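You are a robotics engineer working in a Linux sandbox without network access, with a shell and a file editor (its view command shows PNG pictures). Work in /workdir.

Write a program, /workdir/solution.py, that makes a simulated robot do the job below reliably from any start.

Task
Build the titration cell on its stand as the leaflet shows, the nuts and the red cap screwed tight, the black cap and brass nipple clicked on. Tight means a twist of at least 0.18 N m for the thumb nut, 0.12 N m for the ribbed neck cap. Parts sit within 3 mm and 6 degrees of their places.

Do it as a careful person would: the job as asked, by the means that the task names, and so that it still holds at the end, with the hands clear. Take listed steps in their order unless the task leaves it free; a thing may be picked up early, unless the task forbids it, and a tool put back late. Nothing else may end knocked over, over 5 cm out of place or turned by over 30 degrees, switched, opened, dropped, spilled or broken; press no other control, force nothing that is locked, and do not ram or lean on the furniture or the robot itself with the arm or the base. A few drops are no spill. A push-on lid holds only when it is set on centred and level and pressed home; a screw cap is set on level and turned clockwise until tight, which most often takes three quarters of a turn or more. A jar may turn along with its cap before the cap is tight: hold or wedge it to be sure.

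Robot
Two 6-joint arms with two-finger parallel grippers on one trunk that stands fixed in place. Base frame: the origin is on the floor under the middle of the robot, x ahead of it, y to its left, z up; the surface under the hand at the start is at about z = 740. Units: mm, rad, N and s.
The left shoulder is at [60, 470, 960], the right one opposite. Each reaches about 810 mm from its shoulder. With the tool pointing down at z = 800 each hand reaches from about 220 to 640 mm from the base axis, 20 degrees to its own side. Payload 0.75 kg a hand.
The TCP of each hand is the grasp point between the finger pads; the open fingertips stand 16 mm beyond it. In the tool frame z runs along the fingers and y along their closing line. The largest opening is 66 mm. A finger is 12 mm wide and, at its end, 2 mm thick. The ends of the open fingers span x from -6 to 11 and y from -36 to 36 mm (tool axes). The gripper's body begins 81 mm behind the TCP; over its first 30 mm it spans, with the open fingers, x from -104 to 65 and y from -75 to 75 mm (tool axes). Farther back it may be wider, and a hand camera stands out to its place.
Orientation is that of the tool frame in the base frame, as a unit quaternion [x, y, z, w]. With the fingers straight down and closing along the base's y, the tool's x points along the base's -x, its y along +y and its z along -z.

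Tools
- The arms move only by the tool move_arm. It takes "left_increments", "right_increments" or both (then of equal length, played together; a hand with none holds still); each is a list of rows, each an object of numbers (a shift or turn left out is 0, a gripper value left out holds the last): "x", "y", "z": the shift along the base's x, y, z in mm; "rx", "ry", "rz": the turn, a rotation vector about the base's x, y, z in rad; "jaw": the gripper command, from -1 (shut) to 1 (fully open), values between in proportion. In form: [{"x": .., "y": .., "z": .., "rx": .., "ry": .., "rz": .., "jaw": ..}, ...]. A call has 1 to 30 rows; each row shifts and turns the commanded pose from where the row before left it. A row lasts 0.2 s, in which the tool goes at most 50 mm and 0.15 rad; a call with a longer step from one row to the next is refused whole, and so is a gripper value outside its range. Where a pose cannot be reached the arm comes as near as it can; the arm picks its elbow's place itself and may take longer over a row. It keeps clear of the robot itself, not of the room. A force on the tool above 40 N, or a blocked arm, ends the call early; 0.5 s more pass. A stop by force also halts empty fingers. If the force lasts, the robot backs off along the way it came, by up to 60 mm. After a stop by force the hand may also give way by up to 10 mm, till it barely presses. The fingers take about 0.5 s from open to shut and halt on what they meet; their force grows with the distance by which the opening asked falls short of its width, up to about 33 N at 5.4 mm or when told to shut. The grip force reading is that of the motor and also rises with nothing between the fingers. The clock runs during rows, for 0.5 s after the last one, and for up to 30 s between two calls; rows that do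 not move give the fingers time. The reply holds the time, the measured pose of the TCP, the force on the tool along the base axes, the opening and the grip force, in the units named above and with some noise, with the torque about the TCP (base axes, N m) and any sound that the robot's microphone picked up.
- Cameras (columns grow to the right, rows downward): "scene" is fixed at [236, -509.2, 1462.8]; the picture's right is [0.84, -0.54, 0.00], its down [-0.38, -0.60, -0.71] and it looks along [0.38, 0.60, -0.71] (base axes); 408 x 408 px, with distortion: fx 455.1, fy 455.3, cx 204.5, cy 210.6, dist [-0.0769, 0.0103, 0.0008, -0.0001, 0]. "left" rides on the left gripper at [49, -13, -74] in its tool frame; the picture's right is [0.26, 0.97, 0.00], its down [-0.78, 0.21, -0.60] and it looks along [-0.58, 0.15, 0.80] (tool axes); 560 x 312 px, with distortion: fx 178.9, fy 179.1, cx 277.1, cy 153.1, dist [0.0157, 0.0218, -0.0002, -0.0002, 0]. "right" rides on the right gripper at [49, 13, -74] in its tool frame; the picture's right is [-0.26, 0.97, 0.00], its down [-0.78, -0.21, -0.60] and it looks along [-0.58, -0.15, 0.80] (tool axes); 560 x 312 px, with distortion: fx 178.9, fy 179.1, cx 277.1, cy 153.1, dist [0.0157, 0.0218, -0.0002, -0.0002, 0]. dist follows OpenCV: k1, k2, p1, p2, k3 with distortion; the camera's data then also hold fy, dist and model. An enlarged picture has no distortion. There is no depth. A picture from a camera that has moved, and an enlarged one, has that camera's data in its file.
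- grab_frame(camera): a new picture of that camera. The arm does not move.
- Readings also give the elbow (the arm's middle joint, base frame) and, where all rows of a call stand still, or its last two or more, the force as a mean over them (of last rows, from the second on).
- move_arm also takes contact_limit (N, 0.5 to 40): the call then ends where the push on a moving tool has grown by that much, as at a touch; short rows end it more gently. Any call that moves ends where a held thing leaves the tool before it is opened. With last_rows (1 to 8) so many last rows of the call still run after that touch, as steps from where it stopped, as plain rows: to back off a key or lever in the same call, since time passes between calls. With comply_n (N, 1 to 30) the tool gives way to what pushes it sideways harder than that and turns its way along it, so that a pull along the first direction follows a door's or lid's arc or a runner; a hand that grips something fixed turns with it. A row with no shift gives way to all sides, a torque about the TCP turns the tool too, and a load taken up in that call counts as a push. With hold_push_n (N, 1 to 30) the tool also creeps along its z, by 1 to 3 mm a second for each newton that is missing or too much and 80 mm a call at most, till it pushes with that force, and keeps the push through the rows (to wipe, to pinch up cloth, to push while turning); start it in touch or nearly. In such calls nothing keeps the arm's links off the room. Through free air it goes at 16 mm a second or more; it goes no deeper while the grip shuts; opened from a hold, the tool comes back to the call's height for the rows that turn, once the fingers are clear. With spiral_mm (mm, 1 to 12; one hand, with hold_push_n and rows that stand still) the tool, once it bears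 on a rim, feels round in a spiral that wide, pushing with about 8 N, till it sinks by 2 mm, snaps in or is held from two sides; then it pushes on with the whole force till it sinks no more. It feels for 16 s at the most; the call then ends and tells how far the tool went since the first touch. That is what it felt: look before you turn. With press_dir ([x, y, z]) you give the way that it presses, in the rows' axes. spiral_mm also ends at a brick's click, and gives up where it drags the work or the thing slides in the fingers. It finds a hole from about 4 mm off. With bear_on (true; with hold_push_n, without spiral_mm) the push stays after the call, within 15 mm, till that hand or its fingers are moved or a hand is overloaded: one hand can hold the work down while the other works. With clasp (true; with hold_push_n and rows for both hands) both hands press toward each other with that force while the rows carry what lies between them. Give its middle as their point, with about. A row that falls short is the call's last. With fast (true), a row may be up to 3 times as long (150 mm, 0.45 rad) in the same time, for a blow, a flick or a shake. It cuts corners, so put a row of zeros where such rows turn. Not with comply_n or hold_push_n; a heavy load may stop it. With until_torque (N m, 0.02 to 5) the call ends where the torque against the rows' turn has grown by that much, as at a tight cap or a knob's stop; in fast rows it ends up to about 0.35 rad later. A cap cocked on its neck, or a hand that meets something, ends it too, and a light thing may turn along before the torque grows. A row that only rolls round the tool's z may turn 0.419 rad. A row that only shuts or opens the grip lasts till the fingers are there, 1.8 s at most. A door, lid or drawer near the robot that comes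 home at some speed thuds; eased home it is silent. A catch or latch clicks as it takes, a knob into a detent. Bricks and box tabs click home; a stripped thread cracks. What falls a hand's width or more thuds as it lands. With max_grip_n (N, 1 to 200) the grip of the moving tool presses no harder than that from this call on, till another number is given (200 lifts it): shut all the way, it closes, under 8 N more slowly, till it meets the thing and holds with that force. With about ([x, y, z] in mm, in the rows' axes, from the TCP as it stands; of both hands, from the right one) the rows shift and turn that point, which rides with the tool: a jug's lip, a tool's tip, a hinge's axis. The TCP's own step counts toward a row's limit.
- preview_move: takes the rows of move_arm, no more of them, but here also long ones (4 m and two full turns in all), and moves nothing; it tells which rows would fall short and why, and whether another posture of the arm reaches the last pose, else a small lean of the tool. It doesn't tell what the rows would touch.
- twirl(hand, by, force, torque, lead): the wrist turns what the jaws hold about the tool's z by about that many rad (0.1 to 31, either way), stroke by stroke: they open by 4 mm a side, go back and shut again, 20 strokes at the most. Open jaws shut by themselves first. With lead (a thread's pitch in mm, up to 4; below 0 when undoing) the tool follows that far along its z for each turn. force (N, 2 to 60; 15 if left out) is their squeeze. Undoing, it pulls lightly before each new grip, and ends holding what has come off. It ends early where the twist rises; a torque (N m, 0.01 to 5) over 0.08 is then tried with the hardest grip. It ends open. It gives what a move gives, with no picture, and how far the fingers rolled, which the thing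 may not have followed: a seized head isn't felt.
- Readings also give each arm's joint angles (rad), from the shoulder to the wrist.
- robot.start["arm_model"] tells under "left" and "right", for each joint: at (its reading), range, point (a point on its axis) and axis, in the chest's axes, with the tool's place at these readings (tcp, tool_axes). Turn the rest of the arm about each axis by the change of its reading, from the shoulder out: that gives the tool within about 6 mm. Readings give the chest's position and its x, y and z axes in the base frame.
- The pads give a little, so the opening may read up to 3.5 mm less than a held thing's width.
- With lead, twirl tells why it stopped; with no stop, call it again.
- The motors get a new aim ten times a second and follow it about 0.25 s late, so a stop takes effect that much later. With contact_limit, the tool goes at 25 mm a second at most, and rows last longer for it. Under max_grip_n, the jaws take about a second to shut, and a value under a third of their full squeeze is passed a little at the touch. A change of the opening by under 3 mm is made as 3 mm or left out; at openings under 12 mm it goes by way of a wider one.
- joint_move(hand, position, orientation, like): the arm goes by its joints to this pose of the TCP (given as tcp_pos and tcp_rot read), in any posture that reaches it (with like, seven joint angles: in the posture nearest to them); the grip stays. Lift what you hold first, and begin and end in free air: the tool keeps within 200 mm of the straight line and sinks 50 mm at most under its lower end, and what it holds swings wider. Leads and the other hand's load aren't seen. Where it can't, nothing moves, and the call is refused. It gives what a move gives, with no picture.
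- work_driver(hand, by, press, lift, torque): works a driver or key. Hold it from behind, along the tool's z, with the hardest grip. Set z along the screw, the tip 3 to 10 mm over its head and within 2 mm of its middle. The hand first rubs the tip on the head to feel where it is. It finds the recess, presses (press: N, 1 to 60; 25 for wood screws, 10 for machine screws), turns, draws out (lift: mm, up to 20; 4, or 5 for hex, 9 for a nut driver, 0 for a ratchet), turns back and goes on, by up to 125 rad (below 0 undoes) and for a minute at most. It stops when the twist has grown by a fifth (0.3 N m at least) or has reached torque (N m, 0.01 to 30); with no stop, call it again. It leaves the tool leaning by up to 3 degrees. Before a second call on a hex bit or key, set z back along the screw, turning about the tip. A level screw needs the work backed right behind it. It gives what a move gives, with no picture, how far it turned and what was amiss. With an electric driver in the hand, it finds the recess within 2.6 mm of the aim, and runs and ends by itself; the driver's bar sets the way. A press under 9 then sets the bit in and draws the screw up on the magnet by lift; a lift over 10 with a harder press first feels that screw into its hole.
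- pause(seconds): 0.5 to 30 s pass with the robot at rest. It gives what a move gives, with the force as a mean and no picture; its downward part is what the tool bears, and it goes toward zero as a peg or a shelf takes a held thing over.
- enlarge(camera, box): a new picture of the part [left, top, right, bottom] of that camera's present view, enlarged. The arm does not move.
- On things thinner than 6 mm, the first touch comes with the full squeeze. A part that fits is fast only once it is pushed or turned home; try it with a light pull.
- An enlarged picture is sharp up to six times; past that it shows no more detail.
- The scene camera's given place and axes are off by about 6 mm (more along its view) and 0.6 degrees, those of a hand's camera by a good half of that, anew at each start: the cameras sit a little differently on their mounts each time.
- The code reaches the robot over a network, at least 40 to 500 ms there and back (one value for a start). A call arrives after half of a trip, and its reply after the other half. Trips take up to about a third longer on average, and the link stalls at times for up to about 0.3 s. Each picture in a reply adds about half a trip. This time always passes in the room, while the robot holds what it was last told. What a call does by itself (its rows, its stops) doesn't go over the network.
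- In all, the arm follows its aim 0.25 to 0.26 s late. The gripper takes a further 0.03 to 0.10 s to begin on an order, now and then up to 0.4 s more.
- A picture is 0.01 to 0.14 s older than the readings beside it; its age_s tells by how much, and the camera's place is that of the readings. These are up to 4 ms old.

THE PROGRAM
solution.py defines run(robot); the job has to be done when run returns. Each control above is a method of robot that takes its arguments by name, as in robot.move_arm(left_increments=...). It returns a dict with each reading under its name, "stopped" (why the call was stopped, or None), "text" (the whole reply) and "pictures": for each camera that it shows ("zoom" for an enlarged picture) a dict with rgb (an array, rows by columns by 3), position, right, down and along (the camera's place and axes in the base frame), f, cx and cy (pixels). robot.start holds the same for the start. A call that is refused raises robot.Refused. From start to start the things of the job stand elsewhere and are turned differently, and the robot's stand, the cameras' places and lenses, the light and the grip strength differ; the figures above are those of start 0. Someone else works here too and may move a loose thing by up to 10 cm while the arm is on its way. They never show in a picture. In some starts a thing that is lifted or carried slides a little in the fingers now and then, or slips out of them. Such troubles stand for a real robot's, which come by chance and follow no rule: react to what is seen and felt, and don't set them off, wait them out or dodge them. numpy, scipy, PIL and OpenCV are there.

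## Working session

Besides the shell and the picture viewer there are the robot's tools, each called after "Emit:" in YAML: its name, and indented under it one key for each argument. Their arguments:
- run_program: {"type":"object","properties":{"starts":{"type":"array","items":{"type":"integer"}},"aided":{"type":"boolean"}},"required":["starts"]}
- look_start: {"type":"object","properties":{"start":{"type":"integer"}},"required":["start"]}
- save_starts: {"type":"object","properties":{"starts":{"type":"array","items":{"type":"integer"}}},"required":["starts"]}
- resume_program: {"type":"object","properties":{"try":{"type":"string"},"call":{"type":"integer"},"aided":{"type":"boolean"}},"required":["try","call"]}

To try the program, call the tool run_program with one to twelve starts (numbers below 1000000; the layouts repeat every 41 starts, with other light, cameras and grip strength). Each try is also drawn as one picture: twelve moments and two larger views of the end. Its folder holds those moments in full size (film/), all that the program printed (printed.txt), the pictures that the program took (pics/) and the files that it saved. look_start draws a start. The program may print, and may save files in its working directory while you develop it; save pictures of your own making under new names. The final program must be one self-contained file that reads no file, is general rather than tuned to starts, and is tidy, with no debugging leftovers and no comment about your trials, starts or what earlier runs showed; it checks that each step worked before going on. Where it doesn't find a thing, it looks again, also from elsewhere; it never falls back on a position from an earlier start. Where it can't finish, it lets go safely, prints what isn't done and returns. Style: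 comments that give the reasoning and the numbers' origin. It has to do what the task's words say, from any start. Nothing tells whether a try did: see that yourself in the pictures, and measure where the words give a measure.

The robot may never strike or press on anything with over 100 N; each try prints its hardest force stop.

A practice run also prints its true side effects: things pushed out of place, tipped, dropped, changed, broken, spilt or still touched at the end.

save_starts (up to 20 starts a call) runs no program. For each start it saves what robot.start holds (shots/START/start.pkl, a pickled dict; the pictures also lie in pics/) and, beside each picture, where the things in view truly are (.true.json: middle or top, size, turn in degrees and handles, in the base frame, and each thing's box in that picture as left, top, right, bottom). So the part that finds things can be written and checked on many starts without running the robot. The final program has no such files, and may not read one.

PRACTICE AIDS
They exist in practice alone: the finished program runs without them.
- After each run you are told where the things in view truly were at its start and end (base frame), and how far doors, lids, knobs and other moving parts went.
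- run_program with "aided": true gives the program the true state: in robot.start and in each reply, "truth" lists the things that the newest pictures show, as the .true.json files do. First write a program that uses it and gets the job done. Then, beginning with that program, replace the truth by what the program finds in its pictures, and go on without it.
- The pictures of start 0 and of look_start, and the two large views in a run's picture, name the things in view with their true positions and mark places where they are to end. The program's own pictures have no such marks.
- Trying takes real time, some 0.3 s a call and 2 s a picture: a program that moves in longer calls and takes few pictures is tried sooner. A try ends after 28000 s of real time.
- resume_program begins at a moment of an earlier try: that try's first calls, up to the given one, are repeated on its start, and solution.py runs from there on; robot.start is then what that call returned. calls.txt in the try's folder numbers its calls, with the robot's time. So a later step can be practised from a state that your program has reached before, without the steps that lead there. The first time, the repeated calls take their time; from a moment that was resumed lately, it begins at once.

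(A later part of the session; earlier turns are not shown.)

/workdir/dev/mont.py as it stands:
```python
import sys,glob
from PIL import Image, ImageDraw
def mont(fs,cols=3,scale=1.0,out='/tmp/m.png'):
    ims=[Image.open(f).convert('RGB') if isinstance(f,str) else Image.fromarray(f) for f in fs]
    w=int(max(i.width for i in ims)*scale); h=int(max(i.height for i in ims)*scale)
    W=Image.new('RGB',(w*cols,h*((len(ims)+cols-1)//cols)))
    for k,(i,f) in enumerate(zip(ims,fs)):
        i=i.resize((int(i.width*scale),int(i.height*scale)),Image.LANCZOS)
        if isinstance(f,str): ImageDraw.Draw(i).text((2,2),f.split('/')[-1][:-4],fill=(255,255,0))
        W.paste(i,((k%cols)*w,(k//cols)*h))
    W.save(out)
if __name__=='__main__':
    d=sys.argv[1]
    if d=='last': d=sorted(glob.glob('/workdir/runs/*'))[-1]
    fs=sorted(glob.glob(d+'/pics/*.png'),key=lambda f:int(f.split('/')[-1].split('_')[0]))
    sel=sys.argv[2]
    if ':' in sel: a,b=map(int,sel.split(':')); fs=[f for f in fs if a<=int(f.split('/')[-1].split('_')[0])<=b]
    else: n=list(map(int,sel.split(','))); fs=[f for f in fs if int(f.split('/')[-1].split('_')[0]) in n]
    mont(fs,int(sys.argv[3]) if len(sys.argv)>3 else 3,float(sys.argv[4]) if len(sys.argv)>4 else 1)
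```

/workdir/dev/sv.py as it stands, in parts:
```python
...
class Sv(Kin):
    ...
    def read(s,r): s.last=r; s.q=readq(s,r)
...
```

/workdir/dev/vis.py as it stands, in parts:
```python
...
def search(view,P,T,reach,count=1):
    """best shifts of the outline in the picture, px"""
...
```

```bash
cd /workdir; awk '/695.318/{f=1} f{print} /SAVED red_cap /{exit}' runs/071_start175/log.txt | grep -v "sink\|blob\|twist" | awk '!($3=="septum" && $1+0<720 && $1+0>=695 && $1 ~ /\./)' | cut -c1-150 | head -120; cat dev/pv.py dev/fits.py
```

```text
695   near septum 0.33 [ 372.6 -113.7  755.1]
697   near septum 0.36 [422.1 -92.5 757.3]
697 find septum 0.52 [313.3 -38.5 747.3]
701   near septum 0.39 [422.4 -72.7 757.3]
702   near septum 0.63 [385.4  33.2 789.6]
702 find septum 0.63 [385.4  33.2 789.6]
704 plan septum (-5, 'right', 57) (-4, 'right', 57) (10, 'left', 0)
708 LOST septum it is not where it was
712.433 left stand 0.64 0.58 0.38 0.58 [206  36  11  40] d [ 0.2 -0.6  0.3] [-0.   0.   0.3] 1.71s
712 SAVED lost call 712
712 find septum 0.00 None
717   near septum 0.40 [422.3 -72.5 757.3]
720.495 left septum 0.65 [67] d [ 3.5 -1.9 -0.6] [-0.   0.1  0. ] 0.06s
720.496 left septum 0.31 [76] d [ 1.3  0.  -0.2] [-0.1  0.   0. ] 0.03s
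720.497 left septum 0.34 [108] d [ 5.1 -3.2  0.6] [ 0.1  0.2 -0.3] 0.03s
720.498 left septum 0.29 [109] d [-0.3  0.2 -0.1] [ 0.1  0.1 -1.1] 0.03s
720.499 left septum 0.32 [68] d [-0.6  0.6  0.1] [ 0.2 -0.1  0. ] 0.03s
720.500 left septum 0.29 [98] d [-0.1  0.7  0.2] [0.1 0.1 0.7] 0.03s
720.501 left septum 0.30 [97] d [-0.6 -0.2  0.2] [ 0.1  0.  -1.9] 0.03s
720.502 left septum 0.56 [38] d [-0.6 -0.6 -0.1] [ 0.   0.1 -0.5] 0.02s
720.503 left septum 0.52 [39] d [-0.6 -0.6  0.1] [ 0.  -0.   1.2] 0.02s
720.504 left septum 0.32 [68] d [-0.6  0.6  0.1] [ 0.2 -0.1  0. ] 0.03s
720.505 left septum 0.43 [83] d [ 5.1 -1.   0.1] [-0.1  0.1  2.6] 0.03s
720.506 left septum 0.34 [94] d [-5.2  0.6 -0. ] [ 0.  -0.1 -3.4] 0.03s
720.507 left septum 0.30 [108] d [-11.3   0.4  -0.3] [-0.1 -0.5  0.4] 0.04s
720.508 left septum 0.35 [93] d [-0.2  0.1 -0.1] [ 0.1 -0.1  1.2] 0.03s
720.509 left septum 0.35 [104] d [ 2.7 -5.3  0.2] [-0.   0.   1.3] 0.03s
720.510 left septum 0.36 [91] d [ 5.4 -2.2  0.2] [ 0.  -0.2  1.4] 0.03s
720.511 left septum 0.42 [83] d [-12.1   1.8  -0.4] [-0.1  0.1  2.5] 0.03s
720.512 left septum 0.23 [78] d [9.2 8.8 0.3] [ 0.1 -0.1 -0.4] 0.03s
720.513 left septum 0.42 [82] d [-7.2  1.1 -0.2] [-0.2 -0.  -2.7] 0.04s
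720.514 left septum 0.37 [90] d [-0.2 -0.   0.4] [ 0.  -0.   0.8] 0.03s
720.515 left septum 0.33 [89] d [-0.4 -0.1 -0.1] [0.2 0.1 1.5] 0.03s
720.516 left septum 0.32 [92] d [-0.5  0.2  0.5] [0.2 0.  1.4] 0.04s
720.517 left septum 0.43 [83] d [-0.   0.3 -0. ] [-0.1 -0.2  0.4] 0.04s
720.518 left septum 0.33 [85] d [-0.4 -0.5  0.4] [0.1 0.1 0. ] 0.07s
720.519 left septum 0.33 [76] d [0.5 0.3 0.3] [ 0.1 -0.   0. ] 0.08s
720.520 left septum 0.42 [82] d [-0.1 -0.1  0.2] [-0.1 -0.3 -0.6] 0.04s
720.521 left septum 0.43 [83] d [0.3 0.1 0. ] [-0.1 -0.2  0.4] 0.03s
720.522 left septum 0.33 [85] d [0.1 0.1 0.4] [0.1 0.1 0.4] 0.03s
720.523 left septum 0.65 [67] d [ 6.2 -7.6 -0.4] [-0.   0.1 -0. ] 0.03s
720.524 left septum 0.20 [96] d [ 2.2  4.1 -0. ] [ 0.  -0.1  1.6] 0.03s
720.525 left septum 0.20 [104] d [10.7  7.7  0.2] [-0.  -0.1 -1.4] 0.04s
720   near septum 0.61 [381.6  79.6 883.1]
720 find septum 0.61 [381.6  79.6 883.1]
722.526 left septum 0.62 [62] d [-0.3  0.4 -0.2] [0. 0. 0.] 0.10s
722 plan septum (9, 'left', 0)
724.527 left septum 0.60 [87] d [ 0.1 -0.3 -0.3] [0.  0.1 0. ] 0.07s
726.528 left septum 0.56 [87] d [ 0.2 -0.1 -0.3] [ 0.1  0.2 -0. ] 0.16s
733 grasped septum 15.10 15.10 [-1.5  2.1 -3.4] [ 1.9 -1.3  4.1]
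734 TEXT stopped in row 7 (left hand): the held thing left the tool; the commanded pose is now the measured one
735 LOST septum it slipped out of the left hand
738.529 left stand 0.66 0.60 0.34 0.36 [202  36  11  33] d [-6.5 -0.7  0. ] [ 0.   0.1 -0.4] 0.73s
738 SAVED lost call 738
740.530 left septum 0.64 [74] d [-2.2  2.7 -7.9] [ 1.5  0.5 -0. ] 0.06s
740.531 left septum 0.54 [74] d [-0.8  3.6 -6.4] [-2.2 -1.1 -0. ] 0.04s
740.532 left septum 0.57 [72] d [-2.2  0.9 -6.9] [-1.5 -3.4 -0. ] 0.04s
740.533 left septum 0.47 [76] d [-3.7 -1.2 -6.5] [-1.9 -1.6 -0. ] 0.04s
740.534 left septum 0.30 [97] d [ 0.4 -2.1  8.6] [ 5.  -3.9 -0. ] 0.05s
740.535 left septum 0.35 [80] d [ 1.8  3.2 -4.1] [-1.2 -1.   0. ] 0.04s
740.536 left septum 0.51 [75] d [ 1.3  3.3 -8.5] [-0.1 -0.2  0. ] 0.04s
740.537 left septum 0.50 [74] d [ 1.6  3.4 -5.2] [-0.8 -0.  -0. ] 0.04s
740.538 left septum 0.51 [69] d [-2.2 -0.7 -5.2] [ 0.9 -1.3 -0. ] 0.04s
740.539 left septum 0.43 [78] d [-5.1 -2.8 -5.2] [  3.7 -10.3  -0. ] 0.05s
740.540 left septum 0.43 [58] d [-3.5 -1.1 -8.7] [ 1.1  4.3 -0. ] 0.04s
740.541 left septum 0.32 [55] d [-0.   3.3 -8.3] [2.  2.8 0. ] 0.05s
740.542 left septum 0.37 [70] d [ 1.9  4.9 -8.3] [-4.1 -3.1 -0. ] 0.05s
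740.543 left septum 0.63 [69] d [-1.4  1.9 -3.2] [ 1.2  0.1 -0. ] 0.04s
740.544 left septum 0.64 [74] d [-2.2  2.7 -7.9] [ 1.5  0.6 -0. ] 0.08s
742.545 left septum 0.64 [63] d [ 1.4 -2.1 -1.9] [-0.6 -0.  -0. ] 0.07s
742 SEATED septum [-0.8 -0.9 -4.1] 1.01
742 SAVED septum call 742
742 plan red cap (12, 'left', 0)
744.546 left red cap 0.71 [186] d [-0.4  0.8  0.4] [ 0.3 -0.4  0. ] 0.07s
746.547 left red cap 0.70 [184] d [0.2 0.  0.2] [ 0.2 -0.1  0. ] 0.07s
752 grasped red cap 23.80 24.80 [-1.8  0.  -1.5] [ 1.2 -0.4  1.1]
753 lifted 23.80 [-0.2  0.7 -2.9]
753 plan red cap (12, 'left', 0)
757.548 right head 0.70 0.79 [386   5] d [-0.1  0.7 -0.2] [-0.1 -0.   0.1] 0.35s
757.549 right red cap 0.74 [73] d [0.  0.6 0.2] [-0.1  0.3 -0. ] 0.07s
758.550 left head 0.72 0.76 [247  40] d [ 0.2  0.1 -0. ] [ 0.  0. -0.] 0.34s
758.551 left red cap 0.70 [110] d [-0.6 -0.1 -0.3] [ 0.3 -0.5 -0. ] 0.08s
758 SAVED red_cap_over call 758
762    lower 16.5 16.0 [ 0.2 -0.2 -0.4] [0.8 0.2 1.5]
763    lower 14.0 16.0 [ 0.6 -0.6  2. ] [ 2.8 -3.5 -1. ]
764    lower 12.0 12.3 [ 1.2 -1.6  0.3] [ 1.7 -0.7  2.3]
765    lower 10.0 12.2 [ 1.3 -1.4  2.2] [ 4.7 -4.8  0. ]
766    lower 8.0 12.4 [ 1.2 -1.4  4.4] [ 3.4 -3.5  0.1]
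767    lower 6.0 10.7 [ 1.1 -1.5  4.7] [ 0.7 -0.8  7.2]
770.552 right red cap 0.72 0.67 0.60 [116 444  14] d [-0.6  1.  -6.7] [ 0.4 -0.1  0. ] 0.32s
771.553 left red cap 0.75 0.72 0.78 [171 441  39] d [ 0.3 -0.6  0.5] [-0.7 -0.2 -0. ] 0.39s
771 SEATED red cap [0.2 0.  4.5] 0.28
774.554 left red cap 0.74 0.73 [175 298] d [-0.7 -0.1  0.4] [0.3 0.  0. ] 0.42s
774 stroke 4.74 [ 0.5 -1.3 38.7] [ 2.7 -3.  -1.8] [394.3  92.3 740. ]
780   centred [0.6 0.3 0.7]
782   snug 23.50 2.69 False
782   turned 23.50 2.69 False
785.555 left red cap 0.73 0.71 [173 217] d [ 0.  -0.  -1.8] [0.2 0.  0. ] 0.29s
785 stroke 2.96 [-0.6 -0.6 -0.7] [-1.   0.1  0. ] [394.3  92.2 740. ]
787   snug 24.00 2.69 False
787   turned 24.00 2.69 False
790.556 left red cap 0.74 0.71 [170 235] d [ 0.   0.2 -1.7] [0.2 0.1 0. ] 0.22s
790 stroke 1.26 [-0.5 -0.1 -1.3] [ 2.5 -2.6  0.3] [394.3  92.4 740. ]
792 TEXT stopped in row 28 (left hand): the torque grew by the amount asked; the commanded pose is now the measured one
793   snug 23.50 -0.85 True
801   turned 23.50 -0.63 True
804.557 left red cap 0.72 0.71 [175 247] d [-0.1 -0.  -0.8] [ 0.3 -0.  -0.1] 0.23s
804 stroke 0.55 [ 0.7 -0.4 -1.3] [-0.5  1.7 -1.2] [394.2  92.3 740. ]
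806.558 left red cap 0.75 0.72 0.79 [171 302  17] d [0.1 0.1 0.1] [ 0.8  0.2 -0. ] 0.36s
806 SEATED red cap [-0.  -0.   0.7] 0.85
806 SAVED red_cap call 806
# montage of a dev run's enlarged pictures by call numbers
import sys; sys.path.insert(0,'/workdir/dev')
import kin,glob,cv2,numpy as np
from mont import mont
d='/workdir/runs/'+sys.argv[1]; ns=[c[0] for c in kin.load(d) if c[1]=='enlarge']
fs=sorted(glob.glob(d+'/pics/*_zoom.png'),key=lambda f:int(f.split('/')[-1].split('_')[0]))[-len(ns):]
sel=sys.argv[2]
want=(lambda n,r=[*map(int,sel.split(':'))] if ':' in sel else None: r[0]<=n<=r[1]) if ':' in sel else (lambda n: str(n) in sel.split(','))
ims=[]
for n,f in zip(ns,fs):
    if want(n):
        im=cv2.imread(f)[...,::-1].copy(); cv2.putText(im,str(n),(4,30),0,1.1,(255,255,0),2); ims.append(im)
mont(ims,int(sys.argv[3]),float(sys.argv[4]))
import sys,glob
from mont import mont
d=sys.argv[1]
d=sorted(glob.glob('/workdir/runs/*'))[-1] if d=='last' else sorted(glob.glob('/workdir/runs/%s*'%d))[0]
fs=sorted(glob.glob(d+'/fits/*.jpg')); key=lambda f:int(f.split('/')[-1].split('_')[0])
sel=sys.argv[2]
if ':' in sel: a,b=map(int,sel.split(':')); fs=[f for f in fs if a<=key(f)<=b]
else: n=list(map(int,sel.split(','))); fs=[f for f in fs if key(f) in n]
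import cv2
mont([cv2.imread(f)[...,::-1] for f in fs[:int(sys.argv[5]) if len(sys.argv)>5 else 16]],int(sys.argv[3]) if len(sys.argv)>3 else 3,float(sys.argv[4]) if len(sys.argv)>4 else .7)
```

```bash
cd /workdir; python3 dev/pv.py 071_start175 599,600,610,611,665,666,685,691,693,702,720,740 4 0.5
```

```text
(no output)
```

View /tmp/m.png

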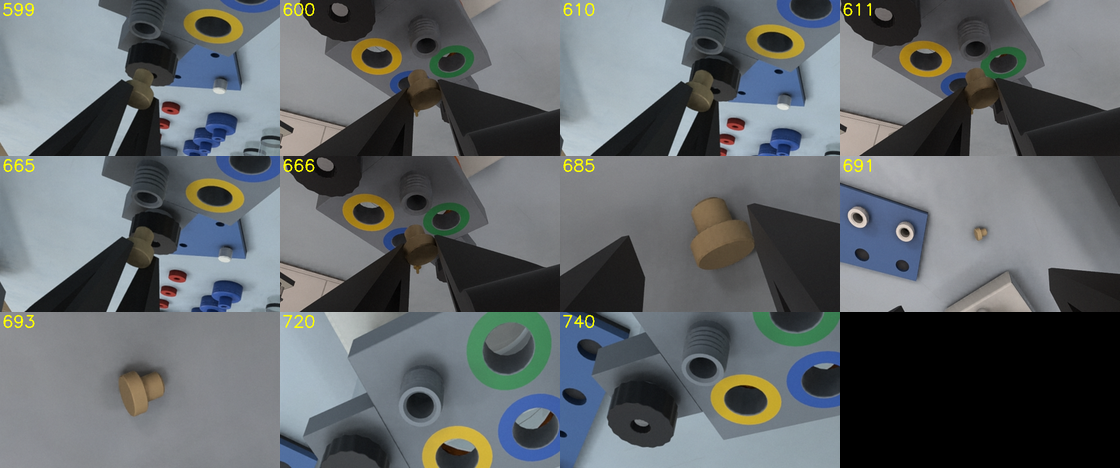

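```bash
cd /workdir; cat src/50_vision.py; cd dev; python3 fits.py 071_start175 213,215,217,219,241,243,266,277,278 3 0.7
```

```text
# ----------------------------------------------------------------------------
# Seeing: the outlines of known solids are laid on the edges of a picture.
# ----------------------------------------------------------------------------

# An edge counts by half where the colour changes by this much to a pixel,
# which is about three times the cameras' grain after smoothing.
EDGE = 4.0
# A hand's camera aims along this line above its picture's middle, clear of the fingers.
SIGHT = unit([0, -0.45, 1])
# The corners of the part of the bench that the hands can work on.
BENCH = (230, -330), (790, 560)


class Camera(Frame):
    def __init__(self, robot, belief, name, arms, arm=None):
        picture = robot.start["pictures"][name]
        p, R = self.given(picture)
        # The spreads are the task's figures for how the mounts differ.
        spread = [6, 6, 8, 0.01, 0.01, 0.01]
        if arm:
            p0, R0, _, _ = arm.chain(arm.q)
            p, R, spread = (p - p0) @ R0, R0.T @ R, [3, 3, 3, 0.006, 0.006, 0.006]
        super().__init__(belief, arm, p, R, spread)
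        self.robot, self.name, self.arms, self.mount = robot, name, arms, (p, R)
        self.lens = picture["f"], np.array([picture["cx"], picture["cy"]]), picture["dist"][:2]
        self.size = np.array(picture["rgb"].shape[1::-1])

    @staticmethod
    def given(picture):
        axes = np.array([picture["right"], picture["down"], picture["along"]]).T
        return np.array(picture["position"], float), Rotation.from_matrix(axes).as_matrix()

    def pixels(self, P, pose=None):
        """Where points lie in the whole, distorted picture."""
        (p, R), (f, centre, (k1, k2)) = pose or self.pose(), self.lens
        X = (P - p) @ R
        x = np.clip(X[..., :2] / np.maximum(X[..., 2:], 1), -3, 3)
        rr = np.minimum((x * x).sum(-1, keepdims=True), 3)
        return f * x * (1 + k1 * rr + k2 * rr * rr) + centre

    def shoot(self, P=None, margin=0.0):
        """A view enlarged round the points and a margin (mm), or else the whole."""
        low, high = np.zeros(2), self.size.astype(float)
        if P is not None:
            u = np.clip(self.pixels(P), 0, self.size)
            extra = margin * self.lens[0] / norm(P.mean(0) - self.pose()[0])
            # Beyond six times a picture shows no more.
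            half = self.size * np.clip(((np.ptp(u, axis=0) + 2 * extra) / self.size).max(), 1 / 6, 1) / 2
            middle = np.clip((u.min(0) + u.max(0)) / 2, half, self.size - half)
            low, high = np.maximum(middle - half, 0), np.minimum(middle + half, self.size)
        picture = self.robot.enlarge(camera=self.name, box=[*low.tolist(), *high.tolist()])["pictures"]["zoom"]
        if self.parent:
            # The arm may have crept since it was read; the picture tells by how much.
            p, R = self.given(picture)
            R = R @ self.mount[1].T
            self.parent.q = self.parent.sharpened(self.parent.q, p - R @ self.mount[0], R)
        return View(self, picture)


class View:
    """An undistorted picture."""

    def __init__(self, camera, picture):
        self.camera, self.f = camera, picture["f"]
        self.centre = np.array([picture["cx"], picture["cy"]])
        self.image = cv2.GaussianBlur(picture["rgb"].astype(np.float32), (0, 0), 0.8)
        self.size = np.array(self.image.shape[1::-1])
        self.hands = [body for arm in camera.arms for body in arm.bodies()[:2 if arm is camera.parent else None]]
        self.maps = None
        self.refresh()

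    def refresh(self):
        self.eye, self.axes = self.camera.pose()

    def project(self, P):
        X = (P - self.eye) @ self.axes
        return self.f * X[..., :2] / np.maximum(X[..., 2:], 1e-3) + self.centre

    def hit(self, u, z):
        """Where the sight lines through pixels come down to the height z."""
        rays = (u - self.centre) / self.f @ self.axes.T[:2] + self.axes[:, 2]
        return self.eye + rays * ((z - self.eye[2]) / np.minimum(rays[..., 2], -0.1))[..., None]

    def scale(self):
        """Pixels to a mm on the bench."""
        return self.f / norm(self.hit(self.size / 2, TABLE) - self.eye)

    def inside(self, u, margin=3):
        return ((u > margin) & (u < self.size - 1 - margin)).all(-1)

    def across(self, P, T):
        """The direction, in the picture, across edges with these tangents."""
        return unit(self.project(P + 0.05 * T) - self.project(P))[..., ::-1] * [1, -1]

    def rates(self, P, n, about):
        """How a shift, and a turn round `about`, move the points along n (px)."""
        X = (P - self.eye) @ self.axes
        g = (np.c_[n, -(n * X[:, :2]).sum(1) / X[:, 2]] * self.f / X[:, 2:]) @ self.axes.T
        return np.c_[g, np.cross(P - about, g)]

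    def outline(self, body, blockers, margin=3):
        """Those edge points of a body that the camera can see, 6 px apart."""
        P, T, N = body.edges(self.eye, max(6 * norm(body.middle - self.eye) / self.f, 0.8))
        seen = np.flatnonzero(self.inside(self.project(P), margin))
        # Tested a hair off the surface, and toward the eye where one solid meets another.
        test = P + 0.05 * N + 0.8 * unit(self.eye - P)
        for blocker in [body] + blockers:
            seen = seen[~blocker.hides(self.eye, test[seen])]
        return P[seen], T[seen]

    def peaks(self, u, n, reach):
        """Offsets and strengths (0 to 1) of the edges crossed by short lines along n."""
        s = np.arange(-reach - 2, reach + 3, dtype=np.float32)
        profile = 0
        for k in (-2.5, 0, 2.5):
            at = ((u + k * n[:, ::-1] * [1, -1])[:, None] + s[:, None] * n[:, None]).astype(np.float32)
            profile = profile + cv2.remap(self.image, at[..., 0], at[..., 1], cv2.INTER_LINEAR,
                                          borderMode=cv2.BORDER_REPLICATE)
        slope = norm(profile[:, 2:] - profile[:, :-2]) / 6
        a, b, c = slope[:, :-2], slope[:, 1:-1], slope[:, 2:]
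        top = (b >= a) & (b > c) & (b > 0.3 * EDGE)
        offsets = s[2:-2] + np.where(top, 0.5 * (a - c) / np.minimum(a - 2 * b + c, -1e-6), 0)
        return offsets, np.where(top, b * b / (b * b + EDGE ** 2), 0)

    def edge_maps(self):
        """At half size, for each of 12 directions: how much an edge stands out there."""
        if self.maps is None:
            small = cv2.resize(self.image, None, fx=0.5, fy=0.5, interpolation=cv2.INTER_AREA)
            gx, gy = (cv2.Sobel(small, cv2.CV_32F, *d) / 16 for d in ((1, 0), (0, 1)))
            xx, xy, yy = (gx * gx).sum(2), (gx * gy).sum(2), (gy * gy).sum(2)
            total, maps = xx + yy + 1e-6, []
            for angle in np.arange(12) * np.pi / 6:
                along = np.clip(((xx - yy) * np.cos(angle) + 2 * xy * np.sin(angle)) / total, 0, 1)
                m = (along ** 3 * total / (total + EDGE ** 2)).astype(np.float32)
                m = cv2.GaussianBlur(cv2.dilate(m, np.ones((2, 2))), (0, 0), 1.0)
                maps.append(m - 0.7 * cv2.blur(m, (15, 15)))
            self.maps = np.array(maps)
        return self.maps

    def tints(self):
        """Red and blue against green, and brightness (of less weight: it goes with
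        the light), as logarithms of their ratios to the bench top. That takes out
        the camera's cast; the top is the pale thing that fills most of a view."""
        ratios = np.log((self.image + 10) / (np.percentile(self.image, 70, (0, 1)) + 10))
        return ratios @ np.array([[1, -1, 0], [0, -1, 1], [0.133, 0.133, 0.133]], np.float32).T

    def blobs(self, colour, radius, blockers, shelves):
        """Patches about so wide that have this colour or, with no colour given, any edges:
        their strength, their pixel and the height of the top that they lie on. That is the
        bench's or a shelf's (a body and a block of it); other blockers are left out."""
        if colour is None:
            mask = self.edge_maps().max(0).clip(0)
        else:
            mask = (norm(self.tints()[::2, ::2] - colour) < 0.45 * norm(colour)).astype(np.float32)
        v, u = 2 * np.mgrid[0:mask.shape[0]:2, 0:mask.shape[1]:2]
        pixels, floor = np.c_[u.ravel(), v.ravel()], np.full(u.size, TABLE)
        for body, block in shelves:
            top = body.p[2] + block.middle[2] + block.half[2]
            floor[(block.distance(body.local(self.hit(pixels, top))) < 1) & (floor < top)] = top
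        P = self.hit(pixels, floor + 1.5)
        taken = ((P[:, :2] < BENCH[0]) | (P[:, :2] > BENCH[1])).any(1)
        for blocker in blockers:
            taken |= blocker.hides(self.eye, P)
        floor, square = floor.reshape(u.shape), np.ones((3, 3))
        taken = cv2.dilate(taken.reshape(u.shape).astype(np.uint8), square) | (
            cv2.morphologyEx(floor, cv2.MORPH_GRADIENT, square) > 1)
        mask = mask * (1 - cv2.resize(taken, mask.shape[::-1]))
        size = radius * self.scale() / 2
        inner, outer = (cv2.GaussianBlur(mask, (0, 0), k * size, borderType=cv2.BORDER_CONSTANT) for k in (0.7, 1.6))
        strength = inner - outer
        tops = np.argwhere((strength == cv2.dilate(strength, np.ones((7, 7)))) & (strength > 0.015))
        return [(strength[y, x], 2.0 * np.array([x, y]), floor[y // 2, x // 2]) for y, x in tops]

    def shifts(self, P, T, reach, count):
        """The best few shifts (px) of an outline, each with its score."""
        maps, half, skip = self.edge_maps(), int(reach / 2) + 1, max(1, len(P) // 250)
        P, T = P[::skip], T[::skip]
        directions = np.round(bearing(self.across(P, T).T) / np.pi * 12).astype(int) % 12
        score = np.zeros((2 * half + 1, 2 * half + 1), np.float32)
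        for (x, y), d in zip(np.round((self.project(P) - 0.5) / 2).astype(int) - half, directions):
            x0, y0 = max(x, 0), max(y, 0)
            part = maps[d, y0:max(y + 2 * half + 1, 0), x0:max(x + 2 * half + 1, 0)]
            score[y0 - y:y0 - y + part.shape[0], x0 - x:x0 - x + part.shape[1]] += part
        best = []
        for _ in range(count):
            y, x = np.unravel_index(score.argmax(), score.shape)
            best.append((score[y, x] / len(P), 2.0 * np.array([x - half, y - half])))
            score[max(y - 3, 0):y + 4, max(x - 3, 0):x + 4] = -np.inf
        return best


class Fit:
    """Moves things, as far as what is known allows, onto the edges of one view."""

    def __init__(self, view, things, blockers):
        self.view, self.things, self.blockers = view, things, blockers
        self.bodies = [thing.body() for thing in things]
        self.A = np.vstack([thing.jacobian(body.middle) - view.camera.jacobian(body.middle)
                            for thing, body in zip(things, self.bodies)])
        # The models are a little off too: by 0.06 mm, and 0.2 % in size, hence in depth.
        self.prior = self.A @ things[0].belief.cov @ self.A.T
        for i, body in enumerate(self.bodies):
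            ray = 0.002 * (body.middle - view.eye)
            self.prior[6 * i:6 * i + 6, 6 * i:6 * i + 6] += (
                np.diag([0.06] * 3 + [0.1 / body.size] * 3) ** 2 + np.pad(np.outer(ray, ray), (0, 3)))
        self.twist, self.information, self.support, self.count = None, None, None, None

    def outlines(self, twist, margin=3):
        bodies = [b.moved(x, b.middle) for b, x in zip(self.bodies, twist.reshape(-1, 6))]
        return [self.view.outline(b, [o for o in bodies if o is not b] + self.blockers, margin)
                for b in bodies]

    def starts(self, count):
        """First guesses: where a search finds the first thing and those that go with it."""
        view, middle, size = self.view, self.bodies[0].middle, len(self.prior)
        together = [i for i, thing in enumerate(self.things) if thing.rides_on(self.things[0])]
        outlines = self.outlines(np.zeros(size), -100)
        P, T = (np.vstack(a) for a in zip(*[outlines[i] for i in together]))
        if len(P) < 8:
            return [np.zeros(size)]
        # What is uncertain splits into shifts of the outline, which are searched
        # all at once, and changes of its shape, which are tried one by one.
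        G = np.pad(view.rates(np.array([P.mean(0)] * 2), np.eye(2), middle), ((0, 0), (0, size - 6)))
        spread = G @ self.prior @ G.T
        gain = np.linalg.solve(spread, G @ self.prior).T
        reach = 3 * np.sqrt(np.linalg.eigvalsh(spread)[1])
        values, vectors = np.linalg.eigh(self.prior - gain @ G @ self.prior)
        root = vectors * np.sqrt(np.maximum(values, 0))
        _, change, modes = np.linalg.svd(view.rates(P, view.across(P, T), middle) @ root[:6] / len(P) ** 0.5, False)
        levels = [np.linspace(-1, 1, 2 * n + 1) * 2.4 * n / (n + 0.5) for n in np.minimum(
            (change[:3] / 2.2).astype(int), (5, 2, 1))]
        found = []
        for level in itertools.product(*levels):
            twist = root @ modes[:3].T @ level
            if norm(level) < 2.7:
                outlines = self.outlines(twist, -reach / 2)
                P, T = (np.vstack(a) for a in zip(*[outlines[i] for i in together]))
                for score, shift in view.shifts(P, T, reach + 2, count) if len(P) > 7 else ():
                    found.append((score, twist + gain @ shift))
        found.sort(key=lambda f: -f[0])
        return [twist for _, twist in found[:count]] or [np.zeros(size)]

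    def refine(self, twist, blurs):
        """Each point is drawn to the edges near it, `near` shrinking from round to round."""
        view, stiffness, size = self.view, np.linalg.inv(self.prior), len(self.prior)
        for blur in blurs:
            outlines = self.outlines(twist)
            owner = np.concatenate([np.full(len(P), i) for i, (P, _) in enumerate(outlines)])
            count = np.bincount(owner, minlength=len(outlines))
            if len(owner) < 8:
                return twist, np.zeros((size, size)), 0.0 * count, count
            P, T = (np.vstack(a) for a in zip(*outlines))
            n, J, step = view.across(P, T), np.zeros((len(P), size)), np.zeros(size)
            offsets, strengths = view.peaks(view.project(P), n, int(3 * blur) + 2)
            for i, body in enumerate(self.bodies):
                mine = owner == i
                J[mine, 6 * i:6 * i + 6] = view.rates(P[mine], n[mine], body.middle + twist[6 * i:6 * i + 3])
            for _ in range(6):
                pull = strengths * np.exp(-0.5 * ((offsets - (J @ step)[:, None]) / blur) ** 2)
                total = pull.sum(1)
                weight = total / (total + 0.25)
                # Neighbouring points err together, so each counts for a quarter.
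                weighted = J.T * weight / (4 * blur ** 2)
                information = weighted @ J
                step = np.linalg.solve(information + stiffness,
                                       weighted @ ((pull * offsets).sum(1) / (total + 1e-9)) - stiffness @ twist)
            twist = twist + step
        support = np.bincount(owner, weight, len(count)) / np.maximum(count, 1)
        return twist, information, support / [thing.kind.bold for thing in self.things], count

    def run(self, count=3):
        def merit(result):
            twist, _, support, points = result
            return support @ points / (points.sum() + 10) - 0.002 * twist @ np.linalg.solve(self.prior, twist)

        self.twist, self.information, self.support, self.count = max(
            (self.refine(twist, (5, 2.5, 1.4, 0.9)) for twist in self.starts(count)), key=merit)
        return self

    def accept(self):
        self.things[0].belief.update(self.A, self.prior, self.twist, self.information)
```

View /tmp/m.png

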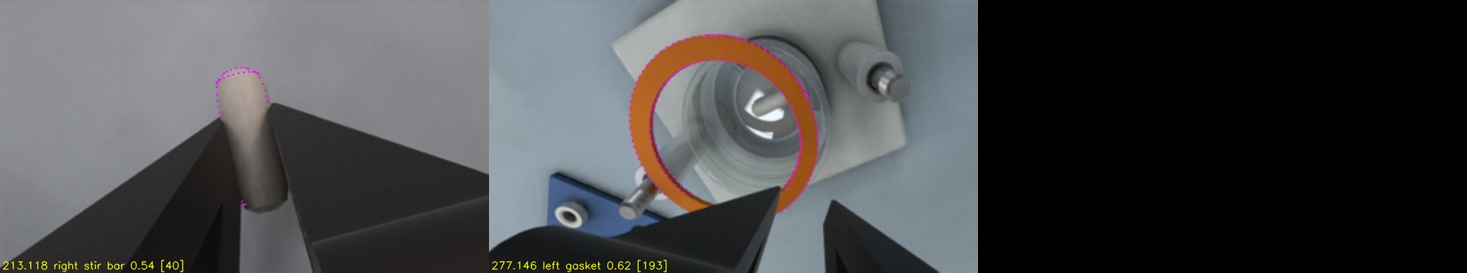

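```bash
cd /workdir/dev; ls ../runs/071_start175/fits | awk -F_ '$1>=599 && $1<=600 || $1==611 || $1==610|| $1==666 || $1==685' | tr '\n' ' '; python3 - <<'EOF'
import glob,cv2
from mont import mont
d='/workdir/runs/071_start175/fits/'
fs=[f for f in sorted(glob.glob(d+'*.jpg')) if int(f.split('/')[-1].split('_')[0]) in (599,600,610,611,665,666) and 'septum' in f]
print(fs)
mont([cv2.imread(f)[...,::-1] for f in fs[:6]],3,0.9)
EOF
```

```text
0599_212.jpg 0599_213.jpg 0600_214.jpg 0600_215.jpg 0610_216.jpg 0610_217.jpg 0611_218.jpg 0611_219.jpg 0666_242.jpg 0666_243.jpg 0685_266.jpg []Traceback (most recent call last):
  File "<stdin>", line 6, in <module>
  File "/workdir/dev/mont.py", line 5, in mont
    w=int(max(i.width for i in ims)*scale); h=int(max(i.height for i in ims)*scale)
          ~~~^^^^^^^^^^^^^^^^^^^^^^
ValueError: max() iterable argument is empty
```

View /tmp/m.png

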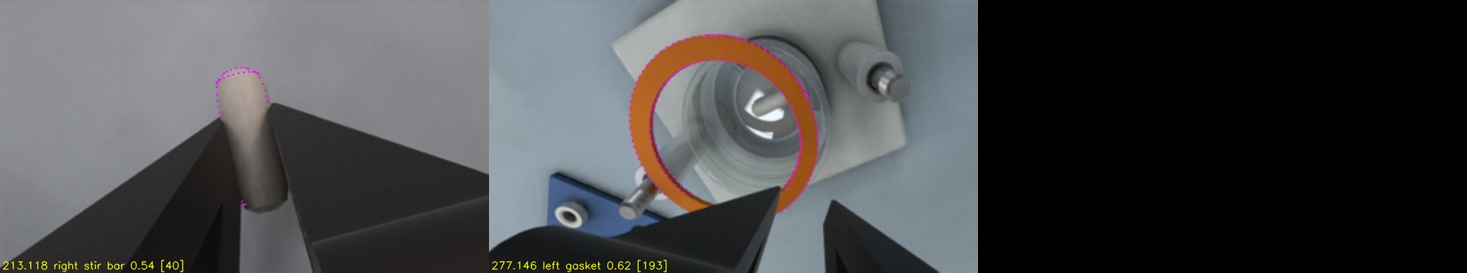

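```bash
cd /workdir/dev; python3 - <<'EOF'
import glob,cv2
from mont import mont
d='/workdir/runs/071_start175/fits/'
fs=[d+x+'.jpg' for x in '0599_213 0600_215 0610_217 0611_219 0666_243 0685_266'.split()]
ims=[cv2.imread(f)[...,::-1] for f in fs]; print(ims[0].shape)
mont(ims,2,1.0)
EOF
```

```text
(390, 700, 3)
```

View /tmp/m.png

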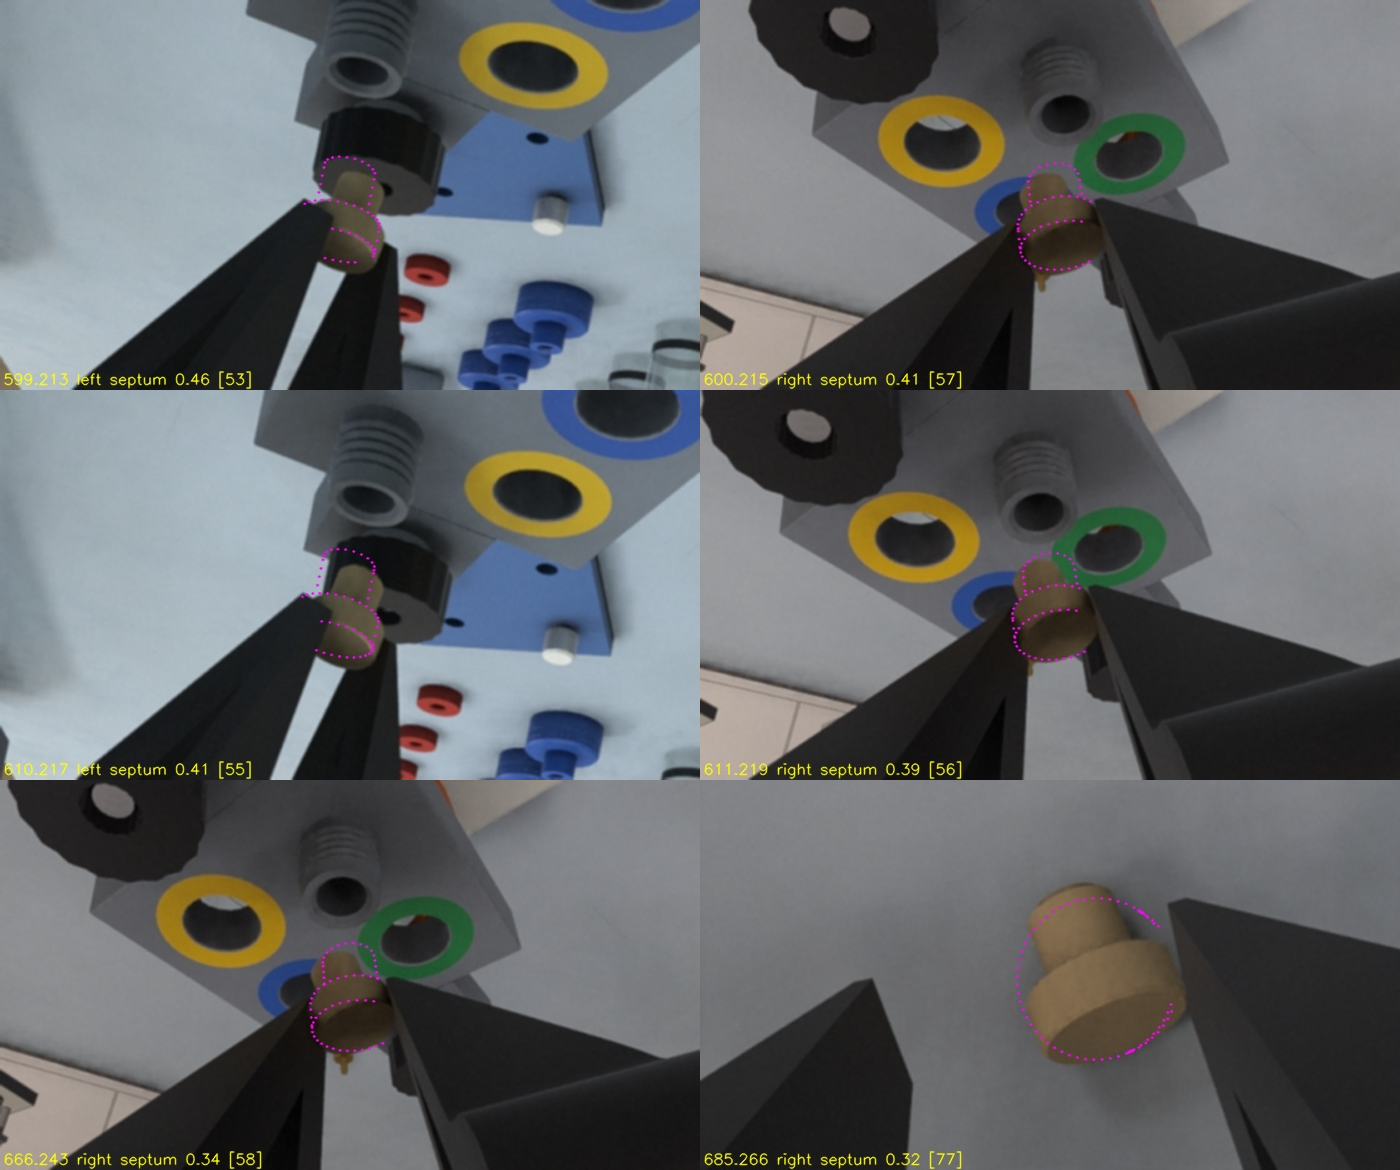

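```bash
cd /workdir; awk '/SAVED bead_tube /{f=1} f{print}' runs/071_start174/log.txt | grep -v "blob" | awk '!($3=="stopper" && $1+0>1113 && $1 ~ /\./)' | cut -c1-150 | head -90;  python3 dev/pv.py 071_start174 1090:1138 4 0.5
```

```text
1083 SAVED bead_tube call 1083
1083 plan stopper (7, 'right', 51)
1087.280 right stopper 0.72 [79] d [-0.8 -1.5 -0.5] [ 0.6  0.  -0.7] 0.07s
1089.281 right stopper 0.72 [88] d [ 0.2  0.5 -0.7] [1.1 0.1 0.3] 0.06s
1090    sink 12.0 [-0.9 -1.  -1.6] [-3.7  0.3  1.6]
1091    sink 7.0 [-0.4 -0.1 -0.7] [-3.9 -2.2  2.2]
1092    sink 3.0 [-0.3  0.4 -0.4] [-1.9  0.   2.9]
1095 grasped stopper 14.30 15.70 [ 0.8 -0.5  0.3] [-2.6  0.   1.6]
1096 lifted 14.30 [ 5.5  0.5 -2.9]
1096 plan stopper (12, 'right', 51)
1100.282 left bead tube 0.57 0.00 0.00 0.76 [142   0   0  14] d [-0.1 -0.6  0.4] [-0.   0.1 -0.2] 0.31s
1100.283 left stopper 0.75 [54] d [-0.9 -2.  -2.2] [-3.   0.9  0. ] 0.06s
1101.284 right bead tube 0.42 0.00 0.00 0.00 [124   0   0   0] d [-0.1  0.5  0.3] [0. 0. 0.] 0.25s
1101.285 right stopper 0.47 [63] d [-0.   0.4  0.5] [-0.2  0.1 -0. ] 0.05s
1101 SAVED stopper_over call 1101
1102    sink 10.0 [ 0.1 -0.3  1.6] [4.9 8.6 0.8]
1103    sink 6.5 [ 0.7 -0.8  1.2] [0.7 1.  1.5]
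1104    sink 3.5 [ 1.2 -0.7 -0.4] [ 0.8 -0.6  1.6]
1105    lower 11.1 10.8 [ 1.1  0.1 -0.3] [0.8 1.3 2. ]
1106    lower 8.8 9.5 [0.9 0.4 0.7] [1.  0.5 1.8]
1107    lower 6.8 7.7 [0.4 1.2 0.8] [1.5 3.1 5.2]
1108    lower 4.8 7.5 [-0.1  0.9  2.6] [-1.7 -1.   7.3]
1111.286 left stopper 0.41 0.62 0.00 [ 84 107   0] d [-0.1  1.9 -5.3] [-2.5 -0.7 -0. ] 0.24s
1111 LOST stopper it is not in its place
1114.287 left stand 0.70 0.61 0.73 0.68 [173  12  24  26] d [ 0.1 -0.4 -0.6] [ 0. -0. -0.] 1.62s
1114 SAVED lost call 1114
1122 find stopper 0.00 None
1126   near stopper 0.39 [362.9 132.1 881.4]
1128   near stopper 0.51 [405.  165.  787.9]
1130   near stopper 0.35 [362.4 132.8 881.4]
1130 find stopper 0.51 [405.  165.  787.9]
1134   near stopper 0.57 [385.2 155.1 787.9]
1134   near stopper 0.54 [394.6 109.9 787.9]
1136   near stopper 0.47 [409.9 160.2 787.9]
1136 find stopper 0.57 [385.2 155.1 787.9]
1138 plan stopper
1138 FAILED Traceback (most recent call last):
  File "/workdir/dev/go.py", line 35, in go
    try: g.work(); print('ALL DONE',g.flaws)
         ~~~~~~^^
  File "/workdir/dev/go.py", line 18, in work
    s.fit_part(*step); s.done.append(step[1]); s.save(step[1])
    ~~~~~~~~~~^^^^^^^
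  File "/workdir/dev/core.py", line 2232, in fit_part
    self.persist(thing, seat, lambda: do(thing, seat, *more))
    ~~~~~~~~~~~~^^^^^^^^^^^^^^^^^^^^^^^^^^^^^^^^^^^^^^^^^^^^^
  File "/workdir/dev/core.py", line 2091, in persist
    if step():
       ~~~~^^
  File "/workdir/dev/core.py", line 2232, in <lambda>
    self.persist(thing, seat, lambda: do(thing, seat, *more))
                                      ~~^^^^^^^^^^^^^^^^^^^^
  File "/workdir/dev/core.py", line 1878, in place
    arm = self.fetch(thing, [seat]).arm
          ~~~~~~~~~~^^^^^^^^^^^^^^^
  File "/workdir/dev/core.py", line 1853, in fetch
    raise Trouble("no hand can bring the %s to its place" % thing.name)
core.Trouble: no hand can bring the stopper to its place

1138 SAVED failed call 1138
1139 cpu 196.07
```

View /tmp/m.png

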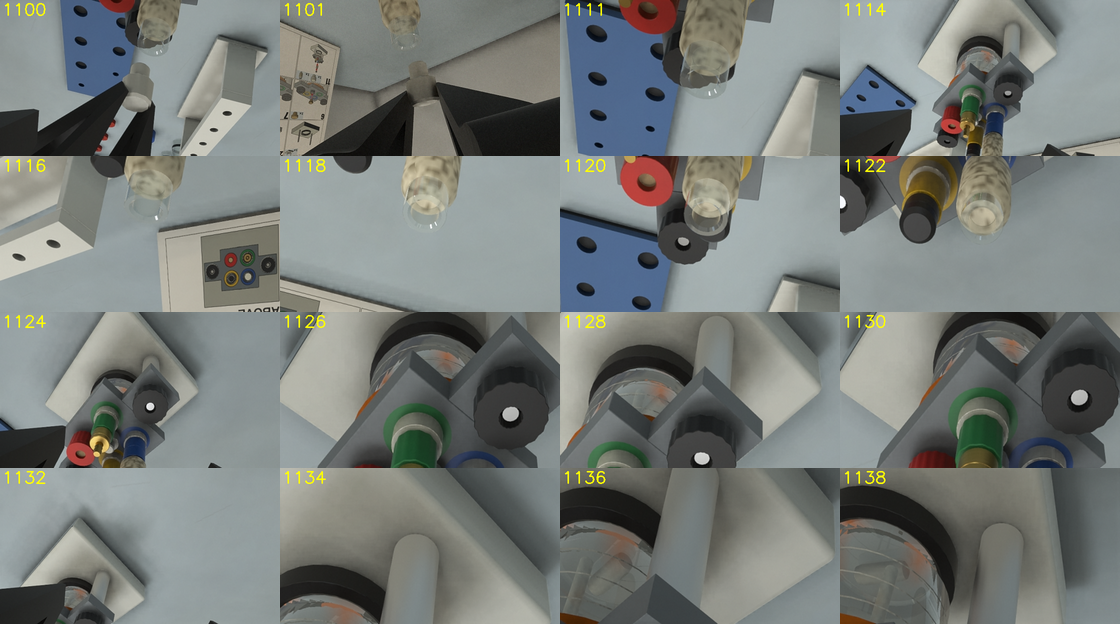

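```bash
cd /workdir; cat > dev/rel.py <<'EOF'
# final depth of every lowering into a seat, by part and by what followed
import sys,glob,re,collections
ENT={'spacer':107,'cup':12,'gasket':9.5,'head':27.4,'nut':13.4,'septum':9.6,'red cap':16,'sleeve':12.5,'generator':74,'indicator':72,'gas inlet':74,'nipple':8,'black cap':8,'bead tube':11,'stopper':10}
R=collections.defaultdict(list)
for pat in sys.argv[1:]:
  for d in sorted(glob.glob('/workdir/runs/%s*'%pat)):
    try: L=open(d+'/log.txt').read().split('\n')
    except: continue
    part=None; last=None
    for i,l in enumerate(L):
        m=re.search(r'SAVED (\S+)_over',l)
        if m: part=re.sub(r'(first|second|third)_','',m.group(1)).replace('_',' '); last=None; continue
        if not part: continue
        m=re.search(r'^(\d+)\s+lower (\S+) (\S+)',l)
        if m: last=(float(m.group(3)),m.group(1)); continue
        if ' sink ' in l and last: R[part].append(('retry',last[0],d.split('/')[-1],last[1])); last=None; continue
        if re.search('SEATED|LOST|AGAIN',l):
            if last:
                nxt=L[i+1] if i+1<len(L) else ''
                o='lost' if 'not in its place' in l else 'other' if 'LOST' in l else 'again' if 'AGAIN' in nxt else 'ok'
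                R[part].append((o,last[0],d.split('/')[-1],last[1]))
            part=None
for p,r in R.items():
    e=ENT[p]; print('==',p,e)
    for o in ('ok','retry','lost','again','other'):
        x=sorted((round(e-a,1),d,n) for oo,a,d,n in r if oo==o)
        if not x: continue
        if o in('lost','again'): print('  ',o,len(x),' '.join('%s(%s@%s)'%(a,d.replace('start',''),n) for a,d,n in x[:14]))
        else:
            h=collections.Counter(min(int(a//1),14) for a,_,_ in x); print('  ',o,len(x),' '.join('%d:%d'%k for k in sorted(h.items())))
EOF
python3 dev/rel.py 052 053 054 055 056 057 058 059 06 071
```

```text
== spacer 107
   ok 118 14:118
   retry 4 -2:1 -1:1 0:1 1:1
== cup 12
   ok 87 3:3 4:5 5:1 8:1 10:2 11:41 12:32 13:2
   retry 29 -9:1 -5:2 -4:2 -3:8 -2:7 -1:4 0:2 1:3
   other 2 -2:1 -1:1
== gasket 9.5
   ok 49 4:2 5:11 6:8 7:11 8:11 9:6
   retry 79 3:34 4:21 5:24
   lost 1 14.5(052_49@388)
   again 6 5.2(064_87@294) 5.7(064_98@294) 5.8(063_93@286) 6.6(064_88@302) 6.9(064_135@310) 8.0(052_57@287)
   other 4 3:2 4:2
== head 27.4
   ok 48 13:1 14:47
   retry 7 -1:1 0:5 1:1
== nut 13.4
   ok 86 2:1 5:70 6:15
   retry 21 -1:1 0:8 1:10 2:2
== septum 9.6
   ok 42 2:1 5:1 6:2 7:6 8:12 9:20
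   retry 48 -1:11 0:7 1:19 2:11
   lost 2 2.5(052_54@613) 2.8(071_171@586)
   other 2 -1:1 1:1
== red cap 16
   ok 43 5:4 6:3 7:2 10:4 11:29 12:1
   retry 4 -1:1 0:2 1:1
== sleeve 12.5
   ok 128 4:1 5:1 6:1 7:1 8:4 9:5 10:7 11:54 12:54
   retry 88 -5:2 -3:8 -2:11 -1:18 0:27 1:21 2:1
   lost 1 12.2(052_43@807)
   other 1 -2:1
== generator 74
   ok 43 14:43
   retry 2 -1:1 1:1
== indicator 72
   ok 43 14:43
   retry 2 -1:1 2:1
== gas inlet 74
   ok 42 14:42
   retry 1 0:1
== nipple 8
   ok 42 2:1 5:4 6:35 7:2
   retry 24 0:5 1:18 2:1
== black cap 8
   ok 42 3:1 5:1 6:31 7:9
   retry 3 0:2 1:1
== bead tube 11
   ok 42 8:1 9:22 10:19
   retry 1 -1:1
== stopper 10
   ok 39 8:11 9:21 10:7
   retry 6 -1:2 0:2 1:2
   lost 3 2.5(071_174@1108) 9.3(063_90@1103) 10.6(063_83@1103)
```

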